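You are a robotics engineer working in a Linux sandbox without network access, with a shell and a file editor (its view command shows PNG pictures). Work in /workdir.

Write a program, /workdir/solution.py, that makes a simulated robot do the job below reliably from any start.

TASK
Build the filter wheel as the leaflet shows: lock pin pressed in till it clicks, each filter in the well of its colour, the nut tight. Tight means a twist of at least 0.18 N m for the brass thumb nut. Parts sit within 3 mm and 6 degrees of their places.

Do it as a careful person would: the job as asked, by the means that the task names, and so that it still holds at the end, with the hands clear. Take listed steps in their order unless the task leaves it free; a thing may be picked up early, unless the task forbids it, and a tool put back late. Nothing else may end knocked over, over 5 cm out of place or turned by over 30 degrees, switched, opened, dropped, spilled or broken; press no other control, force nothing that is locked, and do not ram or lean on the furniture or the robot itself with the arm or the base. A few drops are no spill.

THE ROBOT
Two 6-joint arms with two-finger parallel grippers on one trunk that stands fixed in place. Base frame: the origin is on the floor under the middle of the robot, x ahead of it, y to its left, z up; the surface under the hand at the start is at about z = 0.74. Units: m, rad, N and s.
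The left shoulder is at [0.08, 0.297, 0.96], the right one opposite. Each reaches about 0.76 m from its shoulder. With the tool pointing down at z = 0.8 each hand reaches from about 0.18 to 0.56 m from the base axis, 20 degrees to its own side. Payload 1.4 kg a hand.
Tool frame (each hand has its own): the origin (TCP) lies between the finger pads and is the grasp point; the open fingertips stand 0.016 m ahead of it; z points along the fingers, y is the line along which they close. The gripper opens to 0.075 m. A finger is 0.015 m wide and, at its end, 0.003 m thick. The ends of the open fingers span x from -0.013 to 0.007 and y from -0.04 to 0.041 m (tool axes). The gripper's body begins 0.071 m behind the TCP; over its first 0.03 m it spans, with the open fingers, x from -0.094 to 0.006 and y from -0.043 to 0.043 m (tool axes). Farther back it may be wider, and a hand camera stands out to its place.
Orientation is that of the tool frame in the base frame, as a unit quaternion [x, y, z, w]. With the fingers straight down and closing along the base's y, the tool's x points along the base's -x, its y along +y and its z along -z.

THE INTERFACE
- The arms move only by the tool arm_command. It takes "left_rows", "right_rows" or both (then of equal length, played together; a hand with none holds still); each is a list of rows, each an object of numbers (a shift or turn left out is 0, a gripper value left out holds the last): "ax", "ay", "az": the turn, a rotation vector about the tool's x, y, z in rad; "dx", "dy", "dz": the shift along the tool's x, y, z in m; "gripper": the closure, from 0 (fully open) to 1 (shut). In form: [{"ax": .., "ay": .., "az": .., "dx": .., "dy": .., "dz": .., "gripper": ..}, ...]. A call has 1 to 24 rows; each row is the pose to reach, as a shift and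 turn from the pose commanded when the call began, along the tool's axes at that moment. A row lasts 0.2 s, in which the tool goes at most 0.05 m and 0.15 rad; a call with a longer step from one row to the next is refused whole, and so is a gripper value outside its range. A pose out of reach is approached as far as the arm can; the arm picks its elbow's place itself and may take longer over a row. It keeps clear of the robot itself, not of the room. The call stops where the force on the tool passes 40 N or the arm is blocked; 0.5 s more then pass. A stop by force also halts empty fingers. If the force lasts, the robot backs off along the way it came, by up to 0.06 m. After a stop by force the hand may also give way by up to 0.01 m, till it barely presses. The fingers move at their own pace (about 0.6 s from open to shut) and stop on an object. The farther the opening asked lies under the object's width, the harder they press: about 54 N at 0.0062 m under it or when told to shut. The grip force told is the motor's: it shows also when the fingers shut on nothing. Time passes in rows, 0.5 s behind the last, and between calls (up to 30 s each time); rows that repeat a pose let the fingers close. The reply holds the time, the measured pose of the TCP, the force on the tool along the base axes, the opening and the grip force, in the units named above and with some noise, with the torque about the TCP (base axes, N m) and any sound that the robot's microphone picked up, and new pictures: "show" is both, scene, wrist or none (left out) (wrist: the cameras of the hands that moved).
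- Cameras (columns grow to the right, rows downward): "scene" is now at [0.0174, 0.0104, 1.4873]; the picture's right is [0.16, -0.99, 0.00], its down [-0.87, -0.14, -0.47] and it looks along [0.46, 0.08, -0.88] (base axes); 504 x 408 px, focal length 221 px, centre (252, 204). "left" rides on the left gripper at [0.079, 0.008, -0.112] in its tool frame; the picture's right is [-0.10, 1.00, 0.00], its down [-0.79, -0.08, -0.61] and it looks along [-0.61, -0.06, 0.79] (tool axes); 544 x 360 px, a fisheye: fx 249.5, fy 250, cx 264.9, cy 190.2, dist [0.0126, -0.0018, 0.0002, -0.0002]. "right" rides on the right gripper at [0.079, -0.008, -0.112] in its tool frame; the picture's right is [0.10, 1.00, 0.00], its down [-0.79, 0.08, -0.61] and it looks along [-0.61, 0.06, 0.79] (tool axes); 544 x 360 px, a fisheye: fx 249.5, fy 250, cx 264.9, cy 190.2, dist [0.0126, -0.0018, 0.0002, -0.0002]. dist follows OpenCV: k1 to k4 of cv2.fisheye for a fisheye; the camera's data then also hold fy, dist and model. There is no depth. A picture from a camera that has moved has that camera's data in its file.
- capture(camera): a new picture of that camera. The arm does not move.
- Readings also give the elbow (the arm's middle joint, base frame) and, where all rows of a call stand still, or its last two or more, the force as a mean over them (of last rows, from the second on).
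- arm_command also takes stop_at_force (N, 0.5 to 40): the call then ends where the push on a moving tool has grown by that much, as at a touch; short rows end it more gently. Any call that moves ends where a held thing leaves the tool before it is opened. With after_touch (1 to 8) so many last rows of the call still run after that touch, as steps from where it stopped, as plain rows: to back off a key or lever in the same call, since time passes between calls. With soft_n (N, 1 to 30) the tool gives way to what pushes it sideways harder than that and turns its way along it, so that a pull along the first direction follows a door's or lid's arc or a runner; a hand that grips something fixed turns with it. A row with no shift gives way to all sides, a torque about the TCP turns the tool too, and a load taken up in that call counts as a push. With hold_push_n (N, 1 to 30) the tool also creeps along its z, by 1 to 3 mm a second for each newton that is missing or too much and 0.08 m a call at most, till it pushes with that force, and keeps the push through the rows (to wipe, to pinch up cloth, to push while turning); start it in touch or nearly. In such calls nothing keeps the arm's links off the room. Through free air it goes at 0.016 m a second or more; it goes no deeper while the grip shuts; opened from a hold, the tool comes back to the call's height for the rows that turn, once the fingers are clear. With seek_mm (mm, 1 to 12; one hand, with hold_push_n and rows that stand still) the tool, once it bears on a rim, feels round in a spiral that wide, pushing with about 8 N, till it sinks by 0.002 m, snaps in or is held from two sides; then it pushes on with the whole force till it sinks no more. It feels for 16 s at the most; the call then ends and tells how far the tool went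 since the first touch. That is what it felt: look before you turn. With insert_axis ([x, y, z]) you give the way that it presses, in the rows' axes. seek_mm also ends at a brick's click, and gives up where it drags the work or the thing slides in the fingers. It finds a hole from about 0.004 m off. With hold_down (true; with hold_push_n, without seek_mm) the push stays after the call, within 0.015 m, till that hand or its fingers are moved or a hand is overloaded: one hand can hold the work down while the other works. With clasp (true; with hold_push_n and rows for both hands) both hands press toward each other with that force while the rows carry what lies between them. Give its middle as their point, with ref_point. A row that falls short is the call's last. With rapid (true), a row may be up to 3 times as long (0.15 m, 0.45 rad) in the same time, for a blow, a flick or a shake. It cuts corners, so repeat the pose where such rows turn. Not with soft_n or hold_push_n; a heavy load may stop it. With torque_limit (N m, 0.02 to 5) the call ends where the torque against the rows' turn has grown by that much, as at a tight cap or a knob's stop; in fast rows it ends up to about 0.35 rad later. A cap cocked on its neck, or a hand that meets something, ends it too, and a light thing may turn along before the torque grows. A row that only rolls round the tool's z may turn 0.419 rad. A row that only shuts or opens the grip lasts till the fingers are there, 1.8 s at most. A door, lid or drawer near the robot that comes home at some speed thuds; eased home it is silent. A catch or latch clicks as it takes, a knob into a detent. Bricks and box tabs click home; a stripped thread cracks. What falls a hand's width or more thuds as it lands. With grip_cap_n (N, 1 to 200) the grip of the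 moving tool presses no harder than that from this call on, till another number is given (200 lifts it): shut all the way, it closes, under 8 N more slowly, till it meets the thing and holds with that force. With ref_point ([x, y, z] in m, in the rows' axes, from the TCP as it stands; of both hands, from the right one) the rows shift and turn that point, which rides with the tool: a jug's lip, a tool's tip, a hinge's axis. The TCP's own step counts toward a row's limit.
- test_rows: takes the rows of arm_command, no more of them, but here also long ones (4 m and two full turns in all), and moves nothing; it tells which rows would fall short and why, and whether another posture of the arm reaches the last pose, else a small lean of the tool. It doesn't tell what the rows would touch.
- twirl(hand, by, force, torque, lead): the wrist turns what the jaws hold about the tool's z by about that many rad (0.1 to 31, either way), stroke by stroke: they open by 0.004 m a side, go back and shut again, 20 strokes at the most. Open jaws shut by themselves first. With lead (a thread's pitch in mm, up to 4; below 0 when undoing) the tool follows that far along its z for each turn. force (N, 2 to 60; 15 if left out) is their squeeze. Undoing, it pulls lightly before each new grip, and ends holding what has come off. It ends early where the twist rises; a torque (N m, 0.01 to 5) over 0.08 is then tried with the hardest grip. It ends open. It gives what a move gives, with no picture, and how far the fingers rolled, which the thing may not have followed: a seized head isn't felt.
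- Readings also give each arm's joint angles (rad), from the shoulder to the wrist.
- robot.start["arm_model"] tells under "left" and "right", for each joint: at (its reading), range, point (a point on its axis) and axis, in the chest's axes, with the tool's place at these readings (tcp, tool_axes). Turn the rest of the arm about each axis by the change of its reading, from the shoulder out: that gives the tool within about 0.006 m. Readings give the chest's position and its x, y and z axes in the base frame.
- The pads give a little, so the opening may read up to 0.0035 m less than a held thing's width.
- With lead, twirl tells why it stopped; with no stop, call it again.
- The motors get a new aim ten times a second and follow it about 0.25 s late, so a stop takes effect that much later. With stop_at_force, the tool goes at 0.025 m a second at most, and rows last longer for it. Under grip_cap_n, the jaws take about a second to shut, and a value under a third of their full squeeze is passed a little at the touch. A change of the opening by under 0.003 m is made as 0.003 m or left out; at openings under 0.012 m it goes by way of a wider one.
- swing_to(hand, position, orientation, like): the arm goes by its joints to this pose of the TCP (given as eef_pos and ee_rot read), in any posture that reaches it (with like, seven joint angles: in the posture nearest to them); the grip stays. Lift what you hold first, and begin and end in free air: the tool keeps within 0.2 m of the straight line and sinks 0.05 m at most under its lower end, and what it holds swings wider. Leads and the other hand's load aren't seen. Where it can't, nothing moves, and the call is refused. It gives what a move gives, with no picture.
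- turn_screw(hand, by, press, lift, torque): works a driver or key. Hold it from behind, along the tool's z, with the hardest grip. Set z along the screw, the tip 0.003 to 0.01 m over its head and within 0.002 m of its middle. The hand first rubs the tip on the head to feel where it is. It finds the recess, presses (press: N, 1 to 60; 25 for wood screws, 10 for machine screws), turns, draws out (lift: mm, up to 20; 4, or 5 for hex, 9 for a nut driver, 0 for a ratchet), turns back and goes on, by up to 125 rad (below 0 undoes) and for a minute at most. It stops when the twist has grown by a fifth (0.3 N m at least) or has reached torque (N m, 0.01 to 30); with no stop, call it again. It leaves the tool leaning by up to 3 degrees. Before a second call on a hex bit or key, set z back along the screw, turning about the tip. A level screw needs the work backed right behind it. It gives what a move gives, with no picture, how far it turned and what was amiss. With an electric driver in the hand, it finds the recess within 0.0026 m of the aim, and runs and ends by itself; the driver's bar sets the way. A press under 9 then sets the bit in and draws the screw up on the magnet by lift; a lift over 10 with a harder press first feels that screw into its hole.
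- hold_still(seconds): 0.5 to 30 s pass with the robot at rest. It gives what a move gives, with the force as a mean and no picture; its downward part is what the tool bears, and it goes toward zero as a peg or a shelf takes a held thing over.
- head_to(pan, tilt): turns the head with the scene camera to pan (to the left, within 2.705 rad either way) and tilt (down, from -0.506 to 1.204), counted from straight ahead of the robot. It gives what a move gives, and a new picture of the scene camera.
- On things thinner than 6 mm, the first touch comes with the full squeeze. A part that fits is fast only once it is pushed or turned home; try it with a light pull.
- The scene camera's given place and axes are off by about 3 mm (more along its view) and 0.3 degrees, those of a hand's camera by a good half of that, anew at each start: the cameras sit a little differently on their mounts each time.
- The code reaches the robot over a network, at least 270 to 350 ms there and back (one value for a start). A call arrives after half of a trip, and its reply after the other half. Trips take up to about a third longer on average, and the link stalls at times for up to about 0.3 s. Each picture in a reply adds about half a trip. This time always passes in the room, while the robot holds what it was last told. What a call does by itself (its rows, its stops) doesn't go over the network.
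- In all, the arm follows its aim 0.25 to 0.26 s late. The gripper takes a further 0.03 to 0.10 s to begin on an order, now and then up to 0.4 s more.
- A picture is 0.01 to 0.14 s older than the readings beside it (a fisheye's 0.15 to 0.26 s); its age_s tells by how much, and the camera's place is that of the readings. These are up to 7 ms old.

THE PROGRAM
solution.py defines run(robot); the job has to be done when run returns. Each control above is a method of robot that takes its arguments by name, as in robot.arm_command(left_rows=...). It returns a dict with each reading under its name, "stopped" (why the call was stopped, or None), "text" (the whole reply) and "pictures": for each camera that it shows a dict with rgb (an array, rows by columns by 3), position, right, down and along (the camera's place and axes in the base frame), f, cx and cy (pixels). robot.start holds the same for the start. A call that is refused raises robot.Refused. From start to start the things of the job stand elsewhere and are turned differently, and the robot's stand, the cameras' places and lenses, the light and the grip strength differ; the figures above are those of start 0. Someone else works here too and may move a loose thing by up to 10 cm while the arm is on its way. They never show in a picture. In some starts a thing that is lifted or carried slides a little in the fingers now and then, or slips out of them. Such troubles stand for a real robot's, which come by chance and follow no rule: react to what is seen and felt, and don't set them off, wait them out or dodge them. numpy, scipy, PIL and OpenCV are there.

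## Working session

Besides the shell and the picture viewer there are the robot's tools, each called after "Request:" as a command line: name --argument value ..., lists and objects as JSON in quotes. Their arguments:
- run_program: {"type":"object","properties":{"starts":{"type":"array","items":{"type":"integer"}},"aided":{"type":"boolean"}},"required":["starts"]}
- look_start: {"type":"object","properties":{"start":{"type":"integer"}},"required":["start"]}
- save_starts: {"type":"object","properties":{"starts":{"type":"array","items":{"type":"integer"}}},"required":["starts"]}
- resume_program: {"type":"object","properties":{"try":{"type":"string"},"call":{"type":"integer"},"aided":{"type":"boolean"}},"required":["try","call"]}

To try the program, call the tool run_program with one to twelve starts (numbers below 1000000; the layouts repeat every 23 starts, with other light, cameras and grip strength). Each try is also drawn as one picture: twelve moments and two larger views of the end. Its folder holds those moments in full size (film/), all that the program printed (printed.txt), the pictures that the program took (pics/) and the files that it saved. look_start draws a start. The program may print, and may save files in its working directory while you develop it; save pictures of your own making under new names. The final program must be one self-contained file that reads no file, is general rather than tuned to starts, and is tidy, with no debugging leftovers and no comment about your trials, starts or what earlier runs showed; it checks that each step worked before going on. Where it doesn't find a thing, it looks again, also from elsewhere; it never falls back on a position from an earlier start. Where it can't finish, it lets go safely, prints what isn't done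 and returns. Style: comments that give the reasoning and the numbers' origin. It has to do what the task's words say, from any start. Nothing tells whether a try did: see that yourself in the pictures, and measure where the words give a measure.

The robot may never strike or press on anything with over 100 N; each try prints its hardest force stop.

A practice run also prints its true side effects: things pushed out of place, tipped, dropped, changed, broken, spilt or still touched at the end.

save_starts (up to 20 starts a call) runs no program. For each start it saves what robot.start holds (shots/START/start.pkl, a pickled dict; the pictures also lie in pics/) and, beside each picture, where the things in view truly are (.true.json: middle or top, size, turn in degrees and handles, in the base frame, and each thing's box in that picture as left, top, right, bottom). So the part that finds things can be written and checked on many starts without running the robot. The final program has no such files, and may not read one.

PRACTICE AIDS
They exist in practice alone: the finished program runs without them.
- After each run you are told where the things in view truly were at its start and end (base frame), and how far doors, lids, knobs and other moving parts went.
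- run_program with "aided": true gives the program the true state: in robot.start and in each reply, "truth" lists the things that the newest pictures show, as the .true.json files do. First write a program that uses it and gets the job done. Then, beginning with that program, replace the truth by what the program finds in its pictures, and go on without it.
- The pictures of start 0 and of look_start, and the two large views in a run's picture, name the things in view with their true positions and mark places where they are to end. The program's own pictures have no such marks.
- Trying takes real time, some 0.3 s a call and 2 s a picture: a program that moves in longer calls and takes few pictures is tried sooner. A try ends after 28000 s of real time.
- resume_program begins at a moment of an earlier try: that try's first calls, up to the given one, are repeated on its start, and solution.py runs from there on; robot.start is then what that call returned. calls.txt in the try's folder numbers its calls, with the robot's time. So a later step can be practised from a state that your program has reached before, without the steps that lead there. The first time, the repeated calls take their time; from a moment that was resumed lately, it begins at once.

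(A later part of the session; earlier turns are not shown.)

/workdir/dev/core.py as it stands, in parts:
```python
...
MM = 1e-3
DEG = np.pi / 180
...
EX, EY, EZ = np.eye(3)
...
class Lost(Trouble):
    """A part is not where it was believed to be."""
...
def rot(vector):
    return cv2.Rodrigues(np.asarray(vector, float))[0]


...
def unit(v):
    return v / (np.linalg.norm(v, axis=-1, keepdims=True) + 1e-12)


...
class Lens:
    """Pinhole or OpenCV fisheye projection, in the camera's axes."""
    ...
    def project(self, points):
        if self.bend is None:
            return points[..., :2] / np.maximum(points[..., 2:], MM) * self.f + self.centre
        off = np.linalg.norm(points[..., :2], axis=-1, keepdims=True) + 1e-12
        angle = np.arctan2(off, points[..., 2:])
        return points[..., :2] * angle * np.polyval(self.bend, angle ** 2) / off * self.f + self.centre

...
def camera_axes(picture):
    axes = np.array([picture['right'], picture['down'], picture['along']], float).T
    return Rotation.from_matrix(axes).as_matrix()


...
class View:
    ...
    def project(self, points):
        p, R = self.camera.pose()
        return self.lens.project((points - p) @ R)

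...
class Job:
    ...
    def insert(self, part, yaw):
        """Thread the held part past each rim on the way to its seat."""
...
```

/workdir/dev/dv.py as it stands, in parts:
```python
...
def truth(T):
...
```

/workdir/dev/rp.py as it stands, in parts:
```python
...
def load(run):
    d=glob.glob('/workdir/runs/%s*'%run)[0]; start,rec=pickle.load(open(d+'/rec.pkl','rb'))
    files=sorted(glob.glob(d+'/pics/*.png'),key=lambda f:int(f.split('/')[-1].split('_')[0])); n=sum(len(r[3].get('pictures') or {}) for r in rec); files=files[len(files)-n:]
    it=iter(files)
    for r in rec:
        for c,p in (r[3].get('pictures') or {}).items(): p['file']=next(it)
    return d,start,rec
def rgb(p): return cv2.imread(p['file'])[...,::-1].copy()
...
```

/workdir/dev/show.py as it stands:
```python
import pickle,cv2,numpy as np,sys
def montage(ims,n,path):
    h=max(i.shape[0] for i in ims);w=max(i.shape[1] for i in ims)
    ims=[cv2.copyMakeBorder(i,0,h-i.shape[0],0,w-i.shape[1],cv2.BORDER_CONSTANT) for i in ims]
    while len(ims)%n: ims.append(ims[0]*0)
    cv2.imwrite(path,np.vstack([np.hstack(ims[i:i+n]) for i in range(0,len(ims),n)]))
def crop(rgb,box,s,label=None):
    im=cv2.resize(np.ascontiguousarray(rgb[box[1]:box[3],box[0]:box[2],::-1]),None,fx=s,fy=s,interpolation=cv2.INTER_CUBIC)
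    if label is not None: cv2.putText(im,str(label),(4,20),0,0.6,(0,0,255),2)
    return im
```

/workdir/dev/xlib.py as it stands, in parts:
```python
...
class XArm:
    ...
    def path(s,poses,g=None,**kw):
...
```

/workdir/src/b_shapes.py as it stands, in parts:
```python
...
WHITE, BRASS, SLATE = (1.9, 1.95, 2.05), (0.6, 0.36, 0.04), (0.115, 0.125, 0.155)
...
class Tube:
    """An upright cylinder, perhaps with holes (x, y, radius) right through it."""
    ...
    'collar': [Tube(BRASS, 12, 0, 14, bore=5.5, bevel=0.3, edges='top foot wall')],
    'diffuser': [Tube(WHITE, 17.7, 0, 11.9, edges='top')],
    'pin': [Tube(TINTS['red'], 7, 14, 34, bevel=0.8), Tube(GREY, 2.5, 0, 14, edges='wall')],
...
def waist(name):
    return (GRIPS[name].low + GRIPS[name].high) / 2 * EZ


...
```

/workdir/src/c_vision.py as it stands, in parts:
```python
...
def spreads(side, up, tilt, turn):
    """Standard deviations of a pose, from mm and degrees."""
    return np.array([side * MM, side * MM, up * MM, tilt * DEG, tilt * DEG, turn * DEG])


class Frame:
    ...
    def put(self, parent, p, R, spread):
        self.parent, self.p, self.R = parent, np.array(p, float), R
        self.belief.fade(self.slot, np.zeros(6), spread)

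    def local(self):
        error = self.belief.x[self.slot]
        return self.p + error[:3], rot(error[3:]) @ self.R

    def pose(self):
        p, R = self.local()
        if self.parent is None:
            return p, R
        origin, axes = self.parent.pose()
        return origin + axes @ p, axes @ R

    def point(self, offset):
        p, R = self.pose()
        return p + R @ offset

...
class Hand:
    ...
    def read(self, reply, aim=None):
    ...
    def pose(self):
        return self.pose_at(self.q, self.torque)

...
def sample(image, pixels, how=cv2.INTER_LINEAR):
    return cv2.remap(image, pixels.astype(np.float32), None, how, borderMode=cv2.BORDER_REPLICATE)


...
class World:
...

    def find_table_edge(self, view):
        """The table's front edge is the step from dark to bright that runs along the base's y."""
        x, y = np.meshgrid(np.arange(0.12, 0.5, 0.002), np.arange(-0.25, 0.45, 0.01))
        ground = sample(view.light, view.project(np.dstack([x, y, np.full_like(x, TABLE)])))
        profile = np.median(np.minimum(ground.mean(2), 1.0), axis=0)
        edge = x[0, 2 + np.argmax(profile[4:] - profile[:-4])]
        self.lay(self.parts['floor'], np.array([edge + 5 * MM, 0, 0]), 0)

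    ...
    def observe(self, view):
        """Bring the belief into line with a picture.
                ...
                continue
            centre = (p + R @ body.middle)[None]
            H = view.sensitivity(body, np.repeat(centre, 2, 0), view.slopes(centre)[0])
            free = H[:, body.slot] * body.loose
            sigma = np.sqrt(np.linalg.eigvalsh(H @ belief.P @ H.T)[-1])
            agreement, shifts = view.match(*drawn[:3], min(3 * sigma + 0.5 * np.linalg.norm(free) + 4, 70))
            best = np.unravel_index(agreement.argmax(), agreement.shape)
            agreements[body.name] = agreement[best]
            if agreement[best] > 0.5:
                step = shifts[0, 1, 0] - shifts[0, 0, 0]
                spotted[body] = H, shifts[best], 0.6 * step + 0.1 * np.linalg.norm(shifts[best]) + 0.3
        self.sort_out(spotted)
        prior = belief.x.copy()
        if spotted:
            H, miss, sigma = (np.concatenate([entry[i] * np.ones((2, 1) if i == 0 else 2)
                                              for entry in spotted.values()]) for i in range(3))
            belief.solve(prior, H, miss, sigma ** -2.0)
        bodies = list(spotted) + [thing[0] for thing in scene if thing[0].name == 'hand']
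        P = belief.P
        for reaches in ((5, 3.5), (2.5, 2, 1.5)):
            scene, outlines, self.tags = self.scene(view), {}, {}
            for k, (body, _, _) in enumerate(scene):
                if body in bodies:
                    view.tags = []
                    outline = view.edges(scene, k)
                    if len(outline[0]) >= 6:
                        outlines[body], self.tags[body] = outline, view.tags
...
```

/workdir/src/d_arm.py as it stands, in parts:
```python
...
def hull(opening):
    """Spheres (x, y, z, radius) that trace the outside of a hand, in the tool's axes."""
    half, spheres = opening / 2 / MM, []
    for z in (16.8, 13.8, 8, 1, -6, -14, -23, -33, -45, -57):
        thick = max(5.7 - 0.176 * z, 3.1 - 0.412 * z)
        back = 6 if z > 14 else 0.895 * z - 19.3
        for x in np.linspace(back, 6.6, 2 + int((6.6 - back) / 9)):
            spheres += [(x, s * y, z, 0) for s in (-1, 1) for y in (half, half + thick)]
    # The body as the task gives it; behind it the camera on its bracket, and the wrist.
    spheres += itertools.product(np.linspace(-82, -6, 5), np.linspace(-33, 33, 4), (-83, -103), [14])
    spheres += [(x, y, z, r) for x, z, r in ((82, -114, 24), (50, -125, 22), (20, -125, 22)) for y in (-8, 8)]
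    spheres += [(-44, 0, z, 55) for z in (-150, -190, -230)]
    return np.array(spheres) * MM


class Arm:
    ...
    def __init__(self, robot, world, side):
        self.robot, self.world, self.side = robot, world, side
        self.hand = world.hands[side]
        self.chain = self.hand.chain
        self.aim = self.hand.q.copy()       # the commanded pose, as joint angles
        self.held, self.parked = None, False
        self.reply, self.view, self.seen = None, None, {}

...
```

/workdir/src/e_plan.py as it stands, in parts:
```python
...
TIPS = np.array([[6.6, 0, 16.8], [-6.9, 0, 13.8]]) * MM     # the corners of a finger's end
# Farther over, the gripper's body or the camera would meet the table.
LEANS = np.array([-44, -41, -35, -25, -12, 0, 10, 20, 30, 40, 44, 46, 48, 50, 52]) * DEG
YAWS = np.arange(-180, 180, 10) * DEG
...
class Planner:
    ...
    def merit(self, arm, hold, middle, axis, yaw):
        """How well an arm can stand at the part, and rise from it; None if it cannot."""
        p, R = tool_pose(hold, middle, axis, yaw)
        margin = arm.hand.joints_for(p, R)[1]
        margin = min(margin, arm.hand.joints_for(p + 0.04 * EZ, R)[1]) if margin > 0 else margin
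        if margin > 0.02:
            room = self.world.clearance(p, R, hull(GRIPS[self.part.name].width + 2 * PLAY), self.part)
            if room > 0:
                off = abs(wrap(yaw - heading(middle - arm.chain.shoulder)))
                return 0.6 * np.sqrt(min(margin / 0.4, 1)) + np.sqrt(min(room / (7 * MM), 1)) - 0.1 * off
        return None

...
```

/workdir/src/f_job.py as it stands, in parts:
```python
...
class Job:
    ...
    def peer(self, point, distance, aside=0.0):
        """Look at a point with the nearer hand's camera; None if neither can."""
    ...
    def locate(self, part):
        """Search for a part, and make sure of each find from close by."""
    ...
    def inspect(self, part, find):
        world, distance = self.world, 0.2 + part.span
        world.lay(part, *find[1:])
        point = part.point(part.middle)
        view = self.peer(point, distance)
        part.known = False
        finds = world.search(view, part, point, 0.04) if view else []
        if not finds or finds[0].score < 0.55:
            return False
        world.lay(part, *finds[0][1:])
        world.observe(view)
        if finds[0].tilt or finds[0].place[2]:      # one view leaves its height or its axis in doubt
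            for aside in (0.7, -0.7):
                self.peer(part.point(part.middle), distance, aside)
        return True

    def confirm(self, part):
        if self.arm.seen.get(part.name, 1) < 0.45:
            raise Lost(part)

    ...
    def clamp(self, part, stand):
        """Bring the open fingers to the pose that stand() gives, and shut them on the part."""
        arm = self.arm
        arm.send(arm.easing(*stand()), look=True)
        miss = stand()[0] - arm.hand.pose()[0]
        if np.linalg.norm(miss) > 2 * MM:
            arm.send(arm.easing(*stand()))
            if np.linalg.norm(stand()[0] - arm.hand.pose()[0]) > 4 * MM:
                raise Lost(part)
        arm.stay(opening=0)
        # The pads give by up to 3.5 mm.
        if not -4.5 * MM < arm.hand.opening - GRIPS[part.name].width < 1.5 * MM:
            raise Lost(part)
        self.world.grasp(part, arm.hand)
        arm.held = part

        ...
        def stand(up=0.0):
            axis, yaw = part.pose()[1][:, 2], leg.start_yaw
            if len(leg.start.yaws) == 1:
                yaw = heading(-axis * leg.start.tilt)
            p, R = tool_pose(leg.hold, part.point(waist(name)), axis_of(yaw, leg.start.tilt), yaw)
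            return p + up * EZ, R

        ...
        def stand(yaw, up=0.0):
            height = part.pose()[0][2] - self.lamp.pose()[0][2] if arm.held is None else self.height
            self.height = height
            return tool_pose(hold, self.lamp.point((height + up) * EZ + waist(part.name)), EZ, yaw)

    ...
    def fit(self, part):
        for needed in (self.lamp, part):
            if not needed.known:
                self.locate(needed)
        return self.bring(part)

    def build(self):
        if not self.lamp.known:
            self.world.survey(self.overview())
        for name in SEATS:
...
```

```bash
cd /workdir && cat dev/dj.py dev/rp.py L dev/lay.py tmp/t3.py
```

```text
"""Dev harness: runs the Job with logging against the truth."""
from dv import *
import core,traceback,os
class Rec(Log):
    def __getattr__(s,name):
        fn=Log.__getattr__(s,name)
        def call(**kw):
            r=fn(**kw)
            s.rec.append((s.n,name,kw,{k:({c:{a:b for a,b in p.items() if a!='rgb'} for c,p in v.items()} if k=='pictures' and v else v) for k,v in r.items()}))
            return r
        return call
R=None
def err(part):
    t=R.now.get(part.name)
    return '-' if t is None else '%s'%((centre(part)-t['c'])*1e3).round(1)
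def rel(job,part):
    T=R.T; n=part.name
    if n not in R.now or 'lamp' not in T: return '-'
    return '%s t%d'%((rot(-T['lamp']['yaw']*DEG*EZ)@(T[n]['c']-T['lamp']['c']*[1,1,0]-TABLE*EZ-MID[n]*MM*EZ)*1e3-SEATS[n][0]*1e3).round(1),T[n]['tilt'])
def tilt(part): return np.arccos(np.clip(part.pose()[1][2,2],-1,1))/DEG
def lean(arm): z=arm.hand.pose()[1]; return np.arcsin(z[:,2]@np.cross(z[:,1],EZ))/DEG
class DJob(Job):
    def tell(s,tag,part): R.say('  %s #%d bel %s t%.0f true %s agr %.2f lamp %.2f'%(tag,R.n,(s.offset(part)*1e3).round(1),tilt(part),rel(s,part),s.arm.seen.get(part.name,-1),s.arm.seen.get('lamp',-1)))
    def fit(s,part):
        s.save(); R.say('FIT',part.name,'#%d'%R.n,'err',((centre(part)-R.T[part.name]['c'])*1e3).round(0) if part.known and part.name in R.T else part.known); return Job.fit(s,part)
    def confirm(s,part):
        if part is not s.lamp or s.arm.seen.get('lamp',1)<.5: R.say('  confirm #%d'%R.n,part.name,'%.2f'%s.arm.seen.get(part.name,-1),err(part))
        Job.confirm(s,part)
    def pick(s,part,leg):
        R.say(' pick',leg.arm.side,'merit %.1f'%leg.merit,'tilt %.0f>%.0f'%(leg.start.tilt/DEG,leg.end.tilt/DEG),'to',leg.end.middle); Job.pick(s,part,leg)
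        R.say('  lifted #%d lean %.0f open %.1f agr %.2f err %s tilt %.0f true %s'%(R.n,lean(s.arm),s.arm.hand.opening*1e3,s.arm.seen.get(part.name,-1),err(part),tilt(part),R.T.get(part.name,{}).get('tilt')))
    def lower(s,*a,**k):
        if s.arm.held: s.tell('above',s.arm.held)
        Job.lower(s,*a,**k)
        if s.arm.held: s.tell('lower',s.arm.held)
    def seated(s,part): ok=Job.seated(s,part); s.tell('seated %s'%ok,part); return ok
    def locate(s,part): R.say(' LOCATE',part.name,R.T.get(part.name)); Job.locate(s,part); R.say(' located',err(part),'tilt %.0f'%tilt(part),R.T.get(part.name))
    def inspect(s,part,find): R.say('  inspect #%d'%R.n,find); return Job.inspect(s,part,find)
    def slide(s,part,way): R.say(' SLIDE',way[0].side,way[2],R.T.get(part.name)); Job.slide(s,part,way); R.say('  slid',err(part),R.T.get(part.name))
    def recover(s,t): R.say('RECOVER #%d'%R.n,t); Job.recover(s,t)
    def align_turret(s):
        s.save(); Job.align_turret(s); R.say(' aligned #%d true'%R.n,R.T['turret']['yaw']-R.T['lamp']['yaw'] if 'turret' in R.T else '')
    def tighten_nut(s): s.save(); Job.tighten_nut(s)
    def release(s):
        a=s.arm
        if a.held.name=='nut': R.say('  nut #%d twist %.2f z %.1f true %s'%(R.n,a.reply[a.side+'_ft_torque'][2],a.held.pose()[0][2]*1e3-740,R.T.get('nut',{}).get('z')))
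        return Job.release(s)
    def press_pin(s):
        n=R.n; Job.press_pin(s); R.say('  snap at',3+3*(R.n-n))
    def save(s):
        s.hook(None); pickle.dump((s,R.T),open('ck%d.pkl'%R.n,'wb')); s.hook(R)
    def hook(s,r):
        s.robot=r
        for a in s.arms: a.robot=r
def go(robot,ck=None,body=None):
    global R
    R=Rec(robot); t0=time.time(); core.print=lambda *a: R.say('>>',*a); res='ok'
    if ck:
        job,T=pickle.load(open(ck,'rb')); R.T={**T,**R.T}; R.now={}; R.n=int(ck.split('ck')[-1][:-4]); job.hook(R)
    else: R.now={}; job=DJob(R)
    try:
        if body: body(job,R)
        else: job.build()
    except Trouble as e: res='TROUBLE %s'%e
    except Exception: res='EXC'; R.say(traceback.format_exc())
    try:
        for a in job.arms:
            if not a.held: a.park()
        R.head_to(pan=.15,tilt=1.0)
    except Exception: pass
    pickle.dump((robot.start,R.rec),open('rec.pkl','wb'))
    R.say('END',res,'done',len(job.done),'calls',R.n,'real %.0f'%(time.time()-t0),'|',*['%s %s'%(n[:3],rel(job,job.parts[n])) for n in SEATS if n in R.now])
    print(res,len(job.done))
"""Offline replay: python dev/rp.py RUN CK first last [-o calls...]; overlays go to tmp/a.png"""
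import sys,glob,os; sys.path.insert(0,'/workdir/dev')
import dj
from dj import *
class Stop(BaseException): pass
def load(run):
    d=glob.glob('/workdir/runs/%s*'%run)[0]; start,rec=pickle.load(open(d+'/rec.pkl','rb'))
    files=sorted(glob.glob(d+'/pics/*.png'),key=lambda f:int(f.split('/')[-1].split('_')[0])); n=sum(len(r[3].get('pictures') or {}) for r in rec); files=files[len(files)-n:]
    it=iter(files)
    for r in rec:
        for c,p in (r[3].get('pictures') or {}).items(): p['file']=next(it)
    return d,start,rec
def rgb(p): return cv2.imread(p['file'])[...,::-1].copy()
class Fake:
    Refused=Exception
    def __init__(s,start,rec,n,last): s.start=start; s.rec={r[0]:r for r in rec}; s.n=n; s.last=last
    def __getattr__(s,name):
        def call(**kw):
            s.n+=1
            if s.n>s.last or s.n not in s.rec: raise Stop
            n,nm,k,r=s.rec[s.n]
            if nm!=name or {a:len(b) for a,b in k.items() if a.endswith('rows')}.keys()!={a:0 for a in kw if a.endswith('rows')}.keys() or k.get('show')!=kw.get('show'): print('diverged at',n); raise Stop
            r=dict(r)
            if r.get('pictures'): r['pictures']={c:{**p,'rgb':rgb(p)} for c,p in r['pictures'].items()}
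            return r
        return call
def replay(run,ck,last,hook=None):
    d,start,rec=load(run); os.makedirs('/workdir/tmp/rp',exist_ok=True); os.chdir('/workdir/tmp/rp'); open('log.txt','w')
    R=dj.R=Rec(Fake(start,rec,ck,last)); R.now={}; core.print=lambda *a: R.say('>>',*a)
    if ck:
        job,T=pickle.load(open(d+'/ck%d.pkl'%ck,'rb')); R.T=T; R.n=ck; job.hook(R)
        for n,b in job.parts.items(): b.solids=SHAPES[n]
    else: job=DJob(R)
    take=Arm.take
    def t(a,reply):
        take(a,reply)
        if hook and reply.get('pictures'): hook(job,a,R,reply['pictures'][a.side])
    Arm.take=t
    try: job.build()
    except Stop: pass
    finally: Arm.take=take
    return job,R
if __name__=='__main__':
    a=sys.argv[1:]; o={'-c':'0,0,544,360','-s':'1','-n':'3'}
    for k in list(o):
        if k in a: i=a.index(k); o[k]=a[i+1]; del a[i:i+2]
    run,ck,*want=a; want=list(map(int,want)); ims=[]; s=int(o['-s']); x0,y0,x1,y1=[s*int(v) for v in o['-c'].split(',')]
    def hook(job,arm,R,p):
        if R.n in want:
            im=overlay(job.world,arm.view,p['rgb'],s)[y0:y1,x0:x1].copy(); cv2.putText(im,str(R.n),(4,20),0,.6,(0,0,255),2); ims.append(im)
            print(R.n,{k[:3]:'%.2f %s'%(v,dj.err(job.parts[k])) for k,v in arm.seen.items() if np.linalg.norm(job.parts[k].pose()[0]-arm.hand.pose()[0])<.15})
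    replay(run,int(ck),max(want),hook); montage(ims,int(o['-n']),'/workdir/tmp/a.png')
#!/bin/bash
# prints a run's log without plain calls; -a keeps them
f=$(ls -d /workdir/runs/$1* | head -1)/log.txt
if [ "$2" = -a ]; then cut -c1-220 $f; else grep -v -E '^  #[0-9]+ ' $f | cut -c1-200; grep -E '^  #[0-9]+ .*(STOP|heard)' $f | cut -c1-200; fi
from dv import *
import json,glob
def layout(s):
    T={}; extra={}
    for f in glob.glob('/workdir/shots/%d/pics/*.true.json'%s):
        th=json.load(open(f))['things']; T.update(truth(th))
        for t in th:
            if t['name']=='leaflet': T['leaflet']=dict(c=np.array(t['centre']),yaw=t['yaw'])
    return pickle.load(open('/workdir/shots/%d/start.pkl'%s,'rb')),T
SEATS=dict(collar=38*MM*EZ,diffuser=WINDOW,turret=52*MM*EZ,pin=SOCKET+4.2*MM*EZ,**{n:w+56.2*MM*EZ for n,w in WELLS.items()},keeper=72*MM*EZ,washer=87*MM*EZ,nut=97*MM*EZ)
import sys; sys.path.insert(0,'/workdir/dev')
from lay import *
for s in map(int,sys.argv[1:]):
    st,T=layout(s); W=World(st); arms=[Arm(None,W,k) for k in('left','right')]
    lay_truth(W,{k:v for k,v in T.items() if k!='leaflet'})
    edge=min(v['c'][0] for v in T.values())-.01; W.lay(W.parts['floor'],(edge,0),0)
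    out=[]; t0=time.time()
    for n,seat in SEATS.items():
        part=W.parts[n]; lamp=W.parts['lamp']
        if n not in T: out.append(n+':?'); continue
        txt=''
        for k in range(4):
            goal=Rest(lamp.point(seat+waist(n)),0,YAWS,waist(n)[2]-GRIPS[n].clear)
            leg=Planner(arms,part).route(goal)
            if leg is None:
                txt+='NONE(%.3f)'%min(np.linalg.norm((part.pose()[0]-a.chain.shoulder)[:2]) for a in arms); t1=time.time(); sl=Planner(arms,part).slide(goal)
                if sl is None: break
                txt+='[slide %s z%s y%s by %s %.0fs]'%(sl[0].side,sl[1][:,2],sl[1][:,1],sl[2],time.time()-t1); part.p=part.p+sl[2]; continue
            ln=lambda r,y: np.arcsin(tool_pose(leg.hold,r.middle,axis_of(y,r.tilt),y)[1][:,2]@polar(1,y))/DEG
            txt+='%s%.0f%s(%.1f)'%(leg.arm.side[0],ln(leg.start,leg.start_yaw),'' if leg.start.tilt==leg.end.tilt else '/%.0f'%ln(leg.end,leg.end_yaw),leg.merit)
            if leg.end is goal: break
            txt+='>'; A=axis_of(leg.end_yaw,leg.end.tilt); R=rot(leg.end_yaw*EZ)@rot(-leg.end.tilt*EY); part.put(None,leg.end.middle-R@waist(n),R,np.zeros(6))
        part.put(lamp,seat,np.eye(3),np.zeros(6)); out.append(n[:3]+':'+txt)
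    print(s,'%.0fs'%(time.time()-t0),'pin tilt',T.get('pin',{}).get('tilt'),' '.join(out),flush=True)
```

```bash
cd /workdir && cat dev/dv.py | head -120; ./L 026 | tail -60
```

```text
import sys,pickle,time; sys.path.insert(0,'/workdir/dev')
from core import *
from show import montage
np.set_printoptions(linewidth=200,suppress=True,precision=2)
NAMES={'filter viewer lamp':'lamp','filter turret':'turret','brass collar':'collar','opal diffuser':'diffuser','lock pin':'pin','pin holder':'holder','keeper ring':'keeper','thick washer':'washer','brass thumb nut':'nut',**{c+' filter cell':c for c in TINTS}}
def truth(T):
    o={}
    for t in T:
        if t['name'] in NAMES:
            n=NAMES[t['name']]; c=np.array(t['centre'],float)
            if n=='turret': c=c-polar(.01,t['yaw']*DEG)
            if n=='lamp': c=c-polar(.002,t['yaw']*DEG)
            o[n]=dict(c=c,yaw=t['yaw'],tilt=t['tilt'],z=t['foot_top_z'])
    return o
MID=dict(lamp=52,turret=17,collar=7,diffuser=6,pin=17,holder=10,keeper=7,washer=5,nut=7.5,**{c:8 for c in TINTS})
def centre(b): return b.point(MID[b.name]*MM*EZ)
def overlay(W,view,rgb,s=2,label=None):
    im=cv2.resize(np.ascontiguousarray(rgb[...,::-1]),None,fx=s,fy=s,interpolation=cv2.INTER_CUBIC)
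    for b,(o,miss,trust) in getattr(W,'last',{}).items():
        p,R=b.pose()
        for u,m,t in zip(view.project(p+o[0]@R.T),miss,trust):
            c=(255,0,0) if t<.3 else (0,255,0) if abs(m)<.6 else (0,0,255)
            x,y=np.round((u+.5)*s-.5).astype(int); cv2.circle(im,(int(x),int(y)),1 if s>2 else 0,c,-1)
    if label: cv2.putText(im,str(label),(4,20),0,0.6,(0,0,255),2)
    return im
class Log:
    """Wraps the robot: logs every call, keeps the truth and the pictures."""
    def __init__(s,robot):
        s.r=robot; s.f=open('log.txt','a'); s.start=robot.start; s.Refused=robot.Refused; s.T=truth(robot.start.get('truth') or []); s.n=0; s.rec=[]
    def say(s,*a): print(*a,file=s.f,flush=True)
    def __getattr__(s,name):
        fn=getattr(s.r,name)
        def call(**kw):
            r=fn(**kw); s.n+=1
            if isinstance(r,dict):
                s.now=truth(r.get('truth') or []); s.T.update(s.now)
                txt=' | '.join(l for l in r['text'].split('\n') if l.strip() and 'joints allow' not in l and not l.startswith(('left_','right_','chest','head pan','t:','truth','pictures')))
                o={k:(len(v) if k.endswith('rows') else v) for k,v in kw.items()}
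                side='left' if 'left_rows' in kw or kw.get('hand')=='left' else 'right'
                o.pop('show',0); o.pop('insert_axis',0); o.pop('position',0); o.pop('orientation',0); o.pop('like',0); o.pop('hand',0)
                s.say('  #%d'%s.n,name.replace('arm_command',''),*['%s=%s'%(k.replace('_rows',''),v) for k,v in o.items()],'t',r.get('t'),'F',r.get(side+'_ft_force'),'open',r.get(side+'_opening'),r.get(side+'_finger_force'),'STOP %s'%r['stopped'] if r.get('stopped') else '',txt[:600])
            return r
        return call
def lay_truth(W,T):
    for n,b in W.parts.items():
        if n in T: W.lay(b,T[n]['c'],T[n]['yaw']*DEG)
class X:
    """Experiment harness."""
    def __init__(s,robot):
        s.robot=Log(robot); s.say=s.robot.say; s.W=World(robot.start); s.arms=[Arm(s.robot,s.W,k) for k in('left','right')]; s.P=s.W.parts; s.lamp=s.P['lamp']
    def note(s,tag=''):
        a=s.arm; r=a.reply; s.robot.rec.append((tag,a.side,a.aim.copy(),a.hand.q.copy(),r.get(a.side+'_mean force') or r[a.side+'_ft_force'],r[a.side+'_ft_torque'])); pickle.dump(s.robot.rec,open('rec.pkl','wb'))
    def begin(s):
        for a in s.arms: a.park()
        v=s.W.head_view(s.robot.head_to(pan=.15,tilt=1.0)['pictures']['scene']); s.W.find_table_edge(v); lay_truth(s.W,s.robot.T); s.W.observe(v)
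    def err(s,n): return ((centre(s.P[n])-s.robot.T[n]['c'])*1e3).round(1)
    def rel(s,n,seat=np.zeros(3)):
        T=s.robot.T; return (rot(-T['lamp']['yaw']*DEG*EZ)@(T[n]['c']-T['lamp']['c']*[1,1,0]-TABLE*EZ-MID[n]*MM*EZ)*1e3-seat*1e3).round(1),T[n]['tilt'],round(wrap((T[n]['yaw']-T['lamp']['yaw'])*DEG)/DEG),'' if n in s.robot.now else 'old'
    def pick(s,name,seat,how=None):
        part=s.P[name]; w=GRIPS[name][0]*MM; say=s.say
        arm,lean,y0,y1=how or plan(s.arms,part,s.lamp.point(seat)); say('PICK',name,arm.side,lean/DEG,y0/DEG,y1/DEG)
        if getattr(s,'arm',arm) is not arm: s.arm.park()
        s.arm,s.lean,s.y1,s.part,s.seat,s.w=arm,lean,y1,part,seat,w
        def at(up):
            p,R=grip_pose(name,part.pose()[0],y0,lean); return p+up*EZ,R
        arm.travel(*at(.06),opening=w+2*PLAY,look=True); say('seen',{k:round(float(v),2) for k,v in arm.seen.items()},s.err(name))
        arm.move(*at(.025),look=True); say(s.err(name),(arm.hand.pose()[0]-at(.025)[0])*1e3)
        arm.send(arm.easing(*at(0))); say(s.err(name),(arm.hand.pose()[0]-at(0)[0])*1e3)
        arm.send([arm.aim]*4,opening=0,look=True); say('closed',s.err(name),(arm.hand.pose()[0]-at(0)[0])*1e3)
        part.attach(arm.hand,spreads(.5,.5,.5,.5)); part.loose=spreads(2,2,3,3)
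        arm.move(*at(.03),look=True); say('lifted',arm.seen.get(name),s.err(name),s.robot.T[name]['tilt'],part.pose()[1][:2,2]/DEG,'in hand',part.local()[0]*1e3)
    def to(s,up,side=np.zeros(3)):
        p,R=s.part.local(); R1=attitude(s.y1,s.lean); R1=rot(np.cross(R1@R[:,2],EZ))@R1
        return s.lamp.point(s.seat+side)+up*EZ-R1@p,R1
    def off(s): return ((s.part.pose()[0]-s.lamp.point(s.seat))@s.lamp.pose()[1]*1e3).round(1)
    def tell(s,tag): s.note(tag); s.say(tag,'bel',s.off(),'true',*s.rel(s.part.name,s.seat),'agr %.2f'%s.arm.seen.get(s.part.name,-1))
    def seek(s,mm=4,n=10,look=True):
        a=s.arm; r=a.send([a.aim]*1,look=look,seek_mm=mm,hold_push_n=n,insert_axis=(-EZ@a.hand.pose()[1]).tolist()); a.aim=a.hand.q.copy(); return r
    def insert(s,rim,hover=None):
        a=s.arm; a.travel(*s.to(hover or rim+.018),look=True); s.tell('hover')
        a.send(a.easing(*s.to(rim+.010)),look=True); s.tell('low')
        u=a.pushing(a.hand.q,EZ)-a.hand.q; lag=a.aim-a.hand.q; wt=u@lag/(u@u); s.say('weight %.2f'%wt,lag*1e3,(lag-wt*u)*1e3)
        for k in range(5):
            deep=max(rim-.008,0); rows=[q+wt*u for q in a.easing(*s.to(rim+.0005))]; q=a.joints(*s.to(deep)); end=a.pushing(q,(wt-2.5)*EZ)
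            a.send(rows+[rows[-1]+(end-rows[-1])*f for f in(.2,.4,.6,.8,1)],look=True); s.tell(' try %d'%k)
            if s.off()[2]<(rim-min(rim/2,.004))*1e3: break
            a.move(*s.to(rim+.012),stride=.01,look=True); s.tell(' up')
        if deep>0:
            a.send(a.paced(a.straight(a.hand.pose(),s.to(0))+[a.pushing(a.joints(*s.to(0)),-2.5*EZ)],.008),look=True); s.tell(' down')
        a.send([a.hand.q.copy()])
    def save(s):
        r=s.robot; s.robot=s.say=None
        for a in s.arms: a.robot=None
        pickle.dump((s,r.T),open('ck%d.pkl'%r.n,'wb')); s.hook(r)
    def hook(s,r):
        s.robot=r; s.say=r.say
        for a in s.arms: a.robot=r
    @staticmethod
    def load(robot,path):
        s,T=pickle.load(open(path,'rb')); r=Log(robot); r.T={**T,**r.T}; r.now={}; r.n=int(path.split('ck')[-1][:-4]); s.hook(r); return s
    def release(s,parent=None,play=.008):
        a=s.arm; s.part.attach(parent or s.lamp,spreads(.5,.5,.5,.5)); a.send([a.aim]*3,opening=s.w+play,look=True); s.tell('opened')
        p,R=a.hand.pose(); a.move(p+.06*EZ,R,look=True); s.tell('left')

def guarded(fn):
    def run(robot):
        import traceback
        try: fn(robot)
        except Exception: open('log.txt','a').write(traceback.format_exc()); print('EXC')
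    return run
 pick left merit 1.5 tilt -90>0 to [0.38 0.13 0.81]
  confirm #89 pin 0.87 [-2.6  1.5 -0.5]
  confirm #90 pin 0.85 [-2.6  1.5 -0.5]
>> Setback: the pin is not where it was
RECOVER #92 the pin is not where it was
 LOCATE pin {'c': array([0.33, 0.23, 0.75]), 'yaw': -30.0, 'tilt': 90, 'z': [0.74, 0.754]}
  inspect #97 Find(score=np.float32(0.81394887), place=array([0.33, 0.24, 0.  ]), yaw=np.float64(4.014257279586958), tilt=1.5707963267948966)
 located [ 4.4 14.  -0.5] tilt 90 {'c': array([0.33, 0.23, 0.75]), 'yaw': -30.0, 'tilt': 90, 'z': [0.74, 0.754]}
FIT pin #105 err [ 4. 14. -0.]
 pick left merit 1.5 tilt -90>0 to [0.38 0.13 0.81]
  confirm #108 pin 0.80 [ 4.6 14.  -0.5]
  confirm #109 pin 0.78 [ 4.6 14.  -0.5]
>> Setback: the pin is not where it was
RECOVER #111 the pin is not where it was
 LOCATE pin {'c': array([0.33, 0.23, 0.75]), 'yaw': -30.0, 'tilt': 90, 'z': [0.74, 0.754]}
  inspect #117 Find(score=np.float32(0.8611269), place=array([0.33, 0.24, 0.  ]), yaw=np.float64(1.0471975511965976), tilt=1.5707963267948966)
 located [ 4.5 14.  -0.5] tilt 90 {'c': array([0.33, 0.23, 0.75]), 'yaw': -30.0, 'tilt': 90, 'z': [0.74, 0.754]}
FIT pin #125 err [ 4. 14. -0.]
 pick left merit 1.5 tilt -90>0 to [0.38 0.13 0.81]
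  confirm #128 pin 0.81 [ 4.6 14.  -0.5]
  confirm #129 pin 0.78 [ 4.6 14.  -0.5]
>> Setback: the pin is not where it was
RECOVER #131 the pin is not where it was
 LOCATE pin {'c': array([0.33, 0.23, 0.75]), 'yaw': -30.0, 'tilt': 90, 'z': [0.74, 0.754]}
  inspect #137 Find(score=np.float32(0.8599369), place=array([0.33, 0.24, 0.  ]), yaw=np.float64(1.0471975511965976), tilt=1.5707963267948966)
 located [ 4.4 14.  -0.5] tilt 90 {'c': array([0.33, 0.23, 0.75]), 'yaw': -30.0, 'tilt': 90, 'z': [0.74, 0.754]}
FIT pin #145 err [ 4. 14. -0.]
 pick left merit 1.5 tilt -90>0 to [0.38 0.13 0.81]
  confirm #148 pin 0.80 [ 4.5 14.  -0.5]
  confirm #149 pin 0.79 [ 4.6 13.9 -0.5]
>> Setback: the pin is not where it was
RECOVER #151 the pin is not where it was
 LOCATE pin {'c': array([0.33, 0.23, 0.75]), 'yaw': -30.0, 'tilt': 90, 'z': [0.74, 0.754]}
  inspect #157 Find(score=np.float32(0.8482803), place=array([0.33, 0.24, 0.  ]), yaw=np.float64(1.0471975511965976), tilt=1.5707963267948966)
 located [ 4.4 13.9 -0.5] tilt 90 {'c': array([0.33, 0.23, 0.75]), 'yaw': -30.0, 'tilt': 90, 'z': [0.74, 0.754]}
FIT pin #165 err [ 4. 14. -1.]
 pick left merit 1.5 tilt -90>0 to [0.38 0.13 0.81]
  confirm #168 pin 0.79 [ 4.4 13.9 -0.5]
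  confirm #169 pin 0.79 [ 4.5 13.9 -0.5]
>> Setback: the pin is not where it was
RECOVER #171 the pin is not where it was
 LOCATE pin {'c': array([0.33, 0.23, 0.75]), 'yaw': -30.0, 'tilt': 90, 'z': [0.74, 0.754]}
  inspect #177 Find(score=np.float32(0.8509053), place=array([0.33, 0.24, 0.  ]), yaw=np.float64(1.0471975511965976), tilt=1.5707963267948966)
 located [ 4.5 14.1 -0.5] tilt 90 {'c': array([0.33, 0.23, 0.75]), 'yaw': -30.0, 'tilt': 90, 'z': [0.74, 0.754]}
FIT pin #185 err [ 5. 14. -1.]
 pick left merit 1.5 tilt -90>0 to [0.38 0.13 0.81]
  confirm #188 pin 0.80 [ 4.5 14.1 -0.5]
  confirm #189 pin 0.79 [ 4.6 14.1 -0.5]
>> Setback: the pin is not where it was
RECOVER #191 the pin is not where it was
 LOCATE pin {'c': array([0.33, 0.23, 0.75]), 'yaw': -30.0, 'tilt': 90, 'z': [0.74, 0.754]}
  inspect #197 Find(score=np.float32(0.82281035), place=array([0.33, 0.24, 0.  ]), yaw=np.float64(1.0471975511965976), tilt=1.5707963267948966)
 located [ 4.6 14.1 -0.5] tilt 90 {'c': array([0.33, 0.23, 0.75]), 'yaw': -30.0, 'tilt': 90, 'z': [0.74, 0.754]}
FIT pin #205 err [ 5. 14. -1.]
 pick left merit 1.5 tilt -90>0 to [0.38 0.13 0.81]
  confirm #208 pin 0.83 [ 4.6 14.1 -0.5]
  confirm #209 pin 0.80 [ 4.6 14.1 -0.6]
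>> Setback: stopped in row 5 (left hand): the force on the tool passed its limit at 40 N (the readings are from after the stop); the commanded pose is now the measured one
END TROUBLE stopped in row 5 (left hand): the force on the tool passed its limit at 40 N (the readings are from after the stop); the commanded pose is now the measured one done 3 calls 214 real 738 | 
  #210  left=16 t 660.2 F [0.2, -0.9, 0.4] open 0.024 0.1 STOP stopped in row 5 (left hand): the force on the tool passed its limit at 40 N (the readings are from after the stop); the commanded pose i
```

View /workdir/start0/pics/000_scene.png

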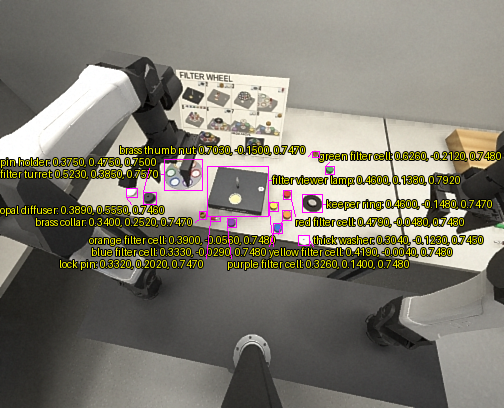

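```bash
cd /workdir && ls runs/026_start2/ | head -30; ls runs/026_start2/pics | wc -l; python - <<'E'
import sys; sys.path.insert(0,'/workdir/dev')
from rp import *
d,start,rec=load('026')
ims=[]
for n,nm,k,r in rec:
    if n in (89,90,91,97,100,102,104,108) and r.get('pictures'):
        for c,p in r['pictures'].items():
            im=rgb(p); T=truth(r['truth']); 
            if 'pin' not in T: continue
            L=Lens(p); u=L.project((T['pin']['c']-p['position'])@camera_axes(p)).astype(int)
            m=im[...,0].astype(int)-im[...,1]-im[...,2]//3
            y0,x0=max(u[1]-50,0),max(u[0]-50,0)
            cr=np.zeros((100,100,3),np.uint8); q=im[y0:y0+100,x0:x0+100]; cr[:q.shape[0],:q.shape[1]]=q
            cr=cv2.resize(cr[...,::-1],None,fx=3,fy=3,interpolation=cv2.INTER_CUBIC); cv2.putText(cr,str(n),(4,20),0,.6,(0,0,255),2); ims.append(cr)
montage(ims,4,'/workdir/tmp/a.png')
E
```

```text
calls.txt
ck105.pkl
ck125.pkl
ck145.pkl
ck165.pkl
ck185.pkl
ck205.pkl
ck22.pkl
ck3.pkl
ck39.pkl
ck58.pkl
ck69.pkl
ck86.pkl
film
film.png
log.txt
pics
printed.txt
rec.pkl
solution.py
200
```

View /workdir/tmp/a.png

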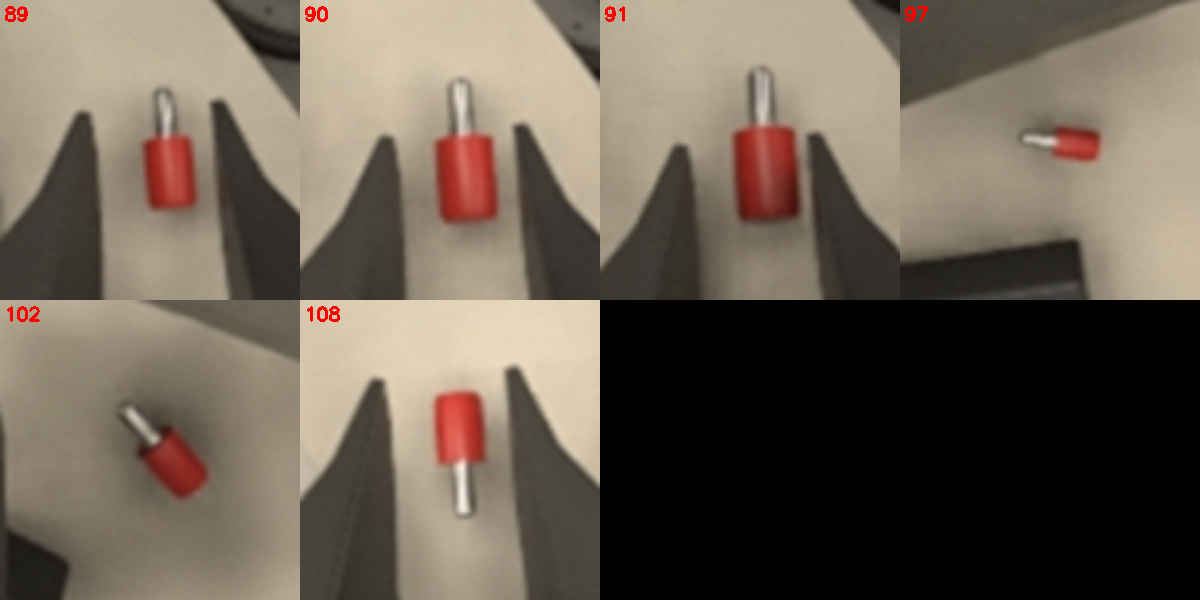

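```bash
cd /workdir && python - <<'E'
import re
def sub(f,a,b,n=1):
    s=open(f).read(); assert s.count(a)>=1,(f,a); open(f,'w').write(s.replace(a,b) if n==0 else s.replace(a,b,n))
sub('src/d_arm.py',"""    # The body as the task gives it; behind it the camera on its bracket, and the wrist.
""","""    # The rack that drives the fingers; the body; the camera on its bracket; the wrist.
    spheres += itertools.product((-94, -75), np.linspace(-43, 43, 7), (-54, -68), [0])
""")
sub('src/d_arm.py',"self.held, self.parked = None, False","self.held, self.parked, self.blocked = None, False, []")
sub('src/e_plan.py',"""# Farther over, the gripper's body or the camera would meet the table.
LEANS = np.array([-44, -41, -35, -25, -12, 0, 10, 20, 30, 40, 44, 46, 48, 50, 52]) * DEG""","""# Over the bare table the gripper's rack allows about -38 degrees, and the camera 50.
LEANS = np.array([-46, -43, -40, -37, -34, -30, -25, -12, 0, 10, 20, 30, 40, 44, 47, 50, 53, 56, 60]) * DEG""")
sub('src/e_plan.py',"""        if margin > 0.02:
            room""","""        if margin > 0.02 and not any(np.linalg.norm(p - place) < 8 * MM and np.linalg.norm(R - axes) < 0.1
                                     for place, axes in arm.blocked):
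            room""")
sub('src/f_job.py',"""> 4 * MM:
                raise Lost(part)""","""> 4 * MM:
                arm.blocked.append(stand())
                raise Lost(part)""")
sub('src/c_vision.py',"""            if agreement[best] > 0.5:
                step = shifts[0, 1, 0] - shifts[0, 0, 0]
                spotted[body] = H, shifts[best], 0.6 * step + 0.1 * np.linalg.norm(shifts[best]) + 0.3
""","""            held = body.parent is view.camera.parent
            if agreement[best] > (0.65 if held else 0.5):
                step = shifts[0, 1, 0] - shifts[0, 0, 0]
                spotted[body] = H, shifts[best], 0.6 * step + 0.1 * np.linalg.norm(shifts[best]) + 0.3
""")
sub('src/c_vision.py',"""        bodies = list(spotted) + [thing[0] for thing in scene if thing[0].name == 'hand']
""","""        hand = view.camera.parent
        bodies = list(spotted) + [body for body, _, _ in scene if hand in (body, getattr(body, 'parent', 0))]
""")
sub('src/c_vision.py',"""    def find_table_edge(self, view):""","""    def face_pin(self, view):
        \"\"\"The pin's head looks alike both ways round; turn it to where the shaft's streaks show.\"\"\"
        pin = self.parts['pin']
        middle, axis = pin.point(waist('pin')), pin.pose()[1][:, 2]
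        across = unit(np.cross(axis, middle - view.camera.pose()[0]))
        along, aside = np.meshgrid(np.linspace(13, 21, 9) * MM, np.linspace(-5, 5, 21) * MM)

        def streaks(way):
            pixels = view.project(middle + along[..., None] * way + aside[..., None] * across)
            steps = np.diff(np.median(sample(view.features, pixels)[..., 0], axis=1))
            return np.abs(steps).sum() - abs(steps.sum())       # a plain edge counts for nothing

        self.streaks = streaks(axis), streaks(-axis)
        if streaks(axis) > streaks(-axis):
            p, R = pin.local()
            pin.put(pin.parent, p + 2 * R @ waist('pin'), R @ rot(np.pi * EX), spreads(1, 1, 1, 3))

    def find_table_edge(self, view):""")
sub('src/f_job.py',"""        world.observe(view)
        if finds[0].tilt or""","""        world.observe(view)
        if part.name == 'pin':
            world.face_pin(view)
        if finds[0].tilt or""")
sub('src/f_job.py',"""        for needed in (self.lamp, part):
            if not needed.known:
                self.locate(needed)
""","""        for needed in (self.lamp, part):
            if not needed.known:
                self.locate(needed)
        if part.name == 'pin':
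            self.peer(part.point(part.middle), 0.2)
            self.confirm(part)
            self.world.face_pin(self.arm.view)
""")
sub('src/b_shapes.py',"'diffuser': [Tube(WHITE, 17.7, 0, 11.9, edges='top')]","'diffuser': [Tube(WHITE, 17.7, 0, 11.9, edges='top')]")
E
./build.sh; sed -i 's/W.lay(b,T\[n\]\[.c.\],T\[n\]\[.yaw.\]\*DEG)/W.lay(b,T[n]["c"]*[1,1,0]-(polar(.007,T[n]["yaw"]*DEG) if n=="pin" else 0),T[n]["yaw"]*DEG,90*DEG*(n=="pin"))/' dev/dv.py; grep -n "def lay_truth" -A2 dev/dv.py
sed -i 's/W.lay(W.parts\[.floor.\],(edge,0),0)/W.lay(W.parts["floor"],np.array([edge,0,0]),0)/' tmp/t3.py
sed 's/for n,seat in SEATS.items():/for n,seat in list(SEATS.items())[:4]:/' tmp/t3.py > tmp/t3p.py
export OMP_NUM_THREADS=1; (python tmp/t3p.py 0 1 2 3 4 5 6 7 8 9 10 11 > tmp/o1 2>&1 &  python tmp/t3p.py 12 13 14 15 16 17 18 19 20 21 22 > tmp/o2 2>&1; wait); cat tmp/o1 tmp/o2
```

```text
44:def lay_truth(W,T):
45-    for n,b in W.parts.items():
46-        if n in T: W.lay(b,T[n]["c"]*[1,1,0]-(polar(.007,T[n]["yaw"]*DEG) if n=="pin" else 0),T[n]["yaw"]*DEG,90*DEG*(n=="pin"))
0 5s pin tilt 90 col:l0(2.3) dif:l0(2.4) tur:l10(3.0) pin:l44/-46(1.4)
1 8s pin tilt 90 col:l0(2.3) dif:l0(2.4) tur:l0(3.1) pin:l0(2.1)>l44/-46(1.5)
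2 4s pin tilt 90 col:l10(2.2) dif:l0(2.3) tur:l10(3.0) pin:l-30/60(1.4)
3 4s pin tilt 90 col:l20(2.0) dif:l10(2.2) tur:l20(2.7) pin:l-37/53(1.4)
4 11s pin tilt 90 col:l20(1.8) dif:l0(2.2) tur:l30(2.7) pin:l0(1.7)>l-30/60(1.5)
5 5s pin tilt 90 col:l0(2.3) dif:l0(2.4) tur:l10(3.0) pin:l-30/60(1.2)
6 12s pin tilt 90 col:l20(2.0) dif:l10(2.3) tur:l20(2.8) pin:l-0(2.0)>l-30/60(1.5)
7 5s pin tilt 90 col:l0(2.3) dif:l0(2.4) tur:l30(2.7) pin:l-30/60(1.4)
8 12s pin tilt 80 col:l20(2.0) dif:l0(2.4) tur:l0(2.9) pin:NONE(0.313)[slide left z[ 0.26  0.01 -0.97] y[0.96 0.05 0.26] by [-0.04 -0.    0.  ] 1s]l-0(1.7)>r44/-46(1.5)
9 11s pin tilt 90 col:l0(2.3) dif:l0(2.4) tur:l0(3.2) pin:l20(1.8)>r-30/60(1.5)
10 4s pin tilt 90 col:l20(1.9) dif:l0(2.2) tur:l30(2.7) pin:l-37/53(1.4)
11 5s pin tilt 90 col:r30(1.8) dif:l40(1.7) tur:l30(2.6) pin:l44/-46(1.3)
12 3s pin tilt 90 col:l20(2.0) dif:l20(2.1) tur:l44(2.4) pin:l-37/53(1.3)
13 4s pin tilt 90 col:l0(2.3) dif:l0(2.2) tur:l40(2.5) pin:l44/-46(1.4)
14 5s pin tilt 90 col:l30(1.8) dif:l20(2.1) tur:l30(2.7) pin:l-0(2.0)>r50/-40(1.5)
15 5s pin tilt 90 col:l30(1.8) dif:l20(2.1) tur:l30(2.7) pin:l-0(1.8)>r44/-46(1.5)
16 5s pin tilt 90 col:l10(2.2) dif:l0(2.4) tur:l20(2.8) pin:l44/-46(1.4)
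17 10s pin tilt 90 col:l0(2.3) dif:l0(2.4) tur:l40(2.5) pin:l-0(2.0)>l-30/60(1.5)
18 5s pin tilt 90 col:l0(2.3) dif:l10(2.3) tur:l0(3.0) pin:l44/-46(1.6)
19 5s pin tilt 90 col:l10(2.2) dif:l0(2.4) tur:l10(2.9) pin:l44/-46(1.5)
20 5s pin tilt 90 col:l0(2.2) dif:l0(2.4) tur:l20(2.8) pin:l44/-46(1.5)
21 10s pin tilt 90 col:l0(2.2) dif:l20(2.0) tur:l10(2.9) pin:l-0(2.0)>l-37/53(1.5)
22 5s pin tilt 90 col:l10(2.2) dif:l0(2.3) tur:l10(3.0) pin:l-30/60(1.6)
```

```bash
cd /workdir && cat solution.py && sed -i 's/    R=Rec(robot); t0=time.time();/    import shutil; shutil.copy(core.__file__,"core_used.py"); R=Rec(robot); t0=time.time();/' dev/dj.py
```

```text
import sys; sys.path.insert(0,'/workdir/dev')
from dj import *
def run(robot): go(robot)
```

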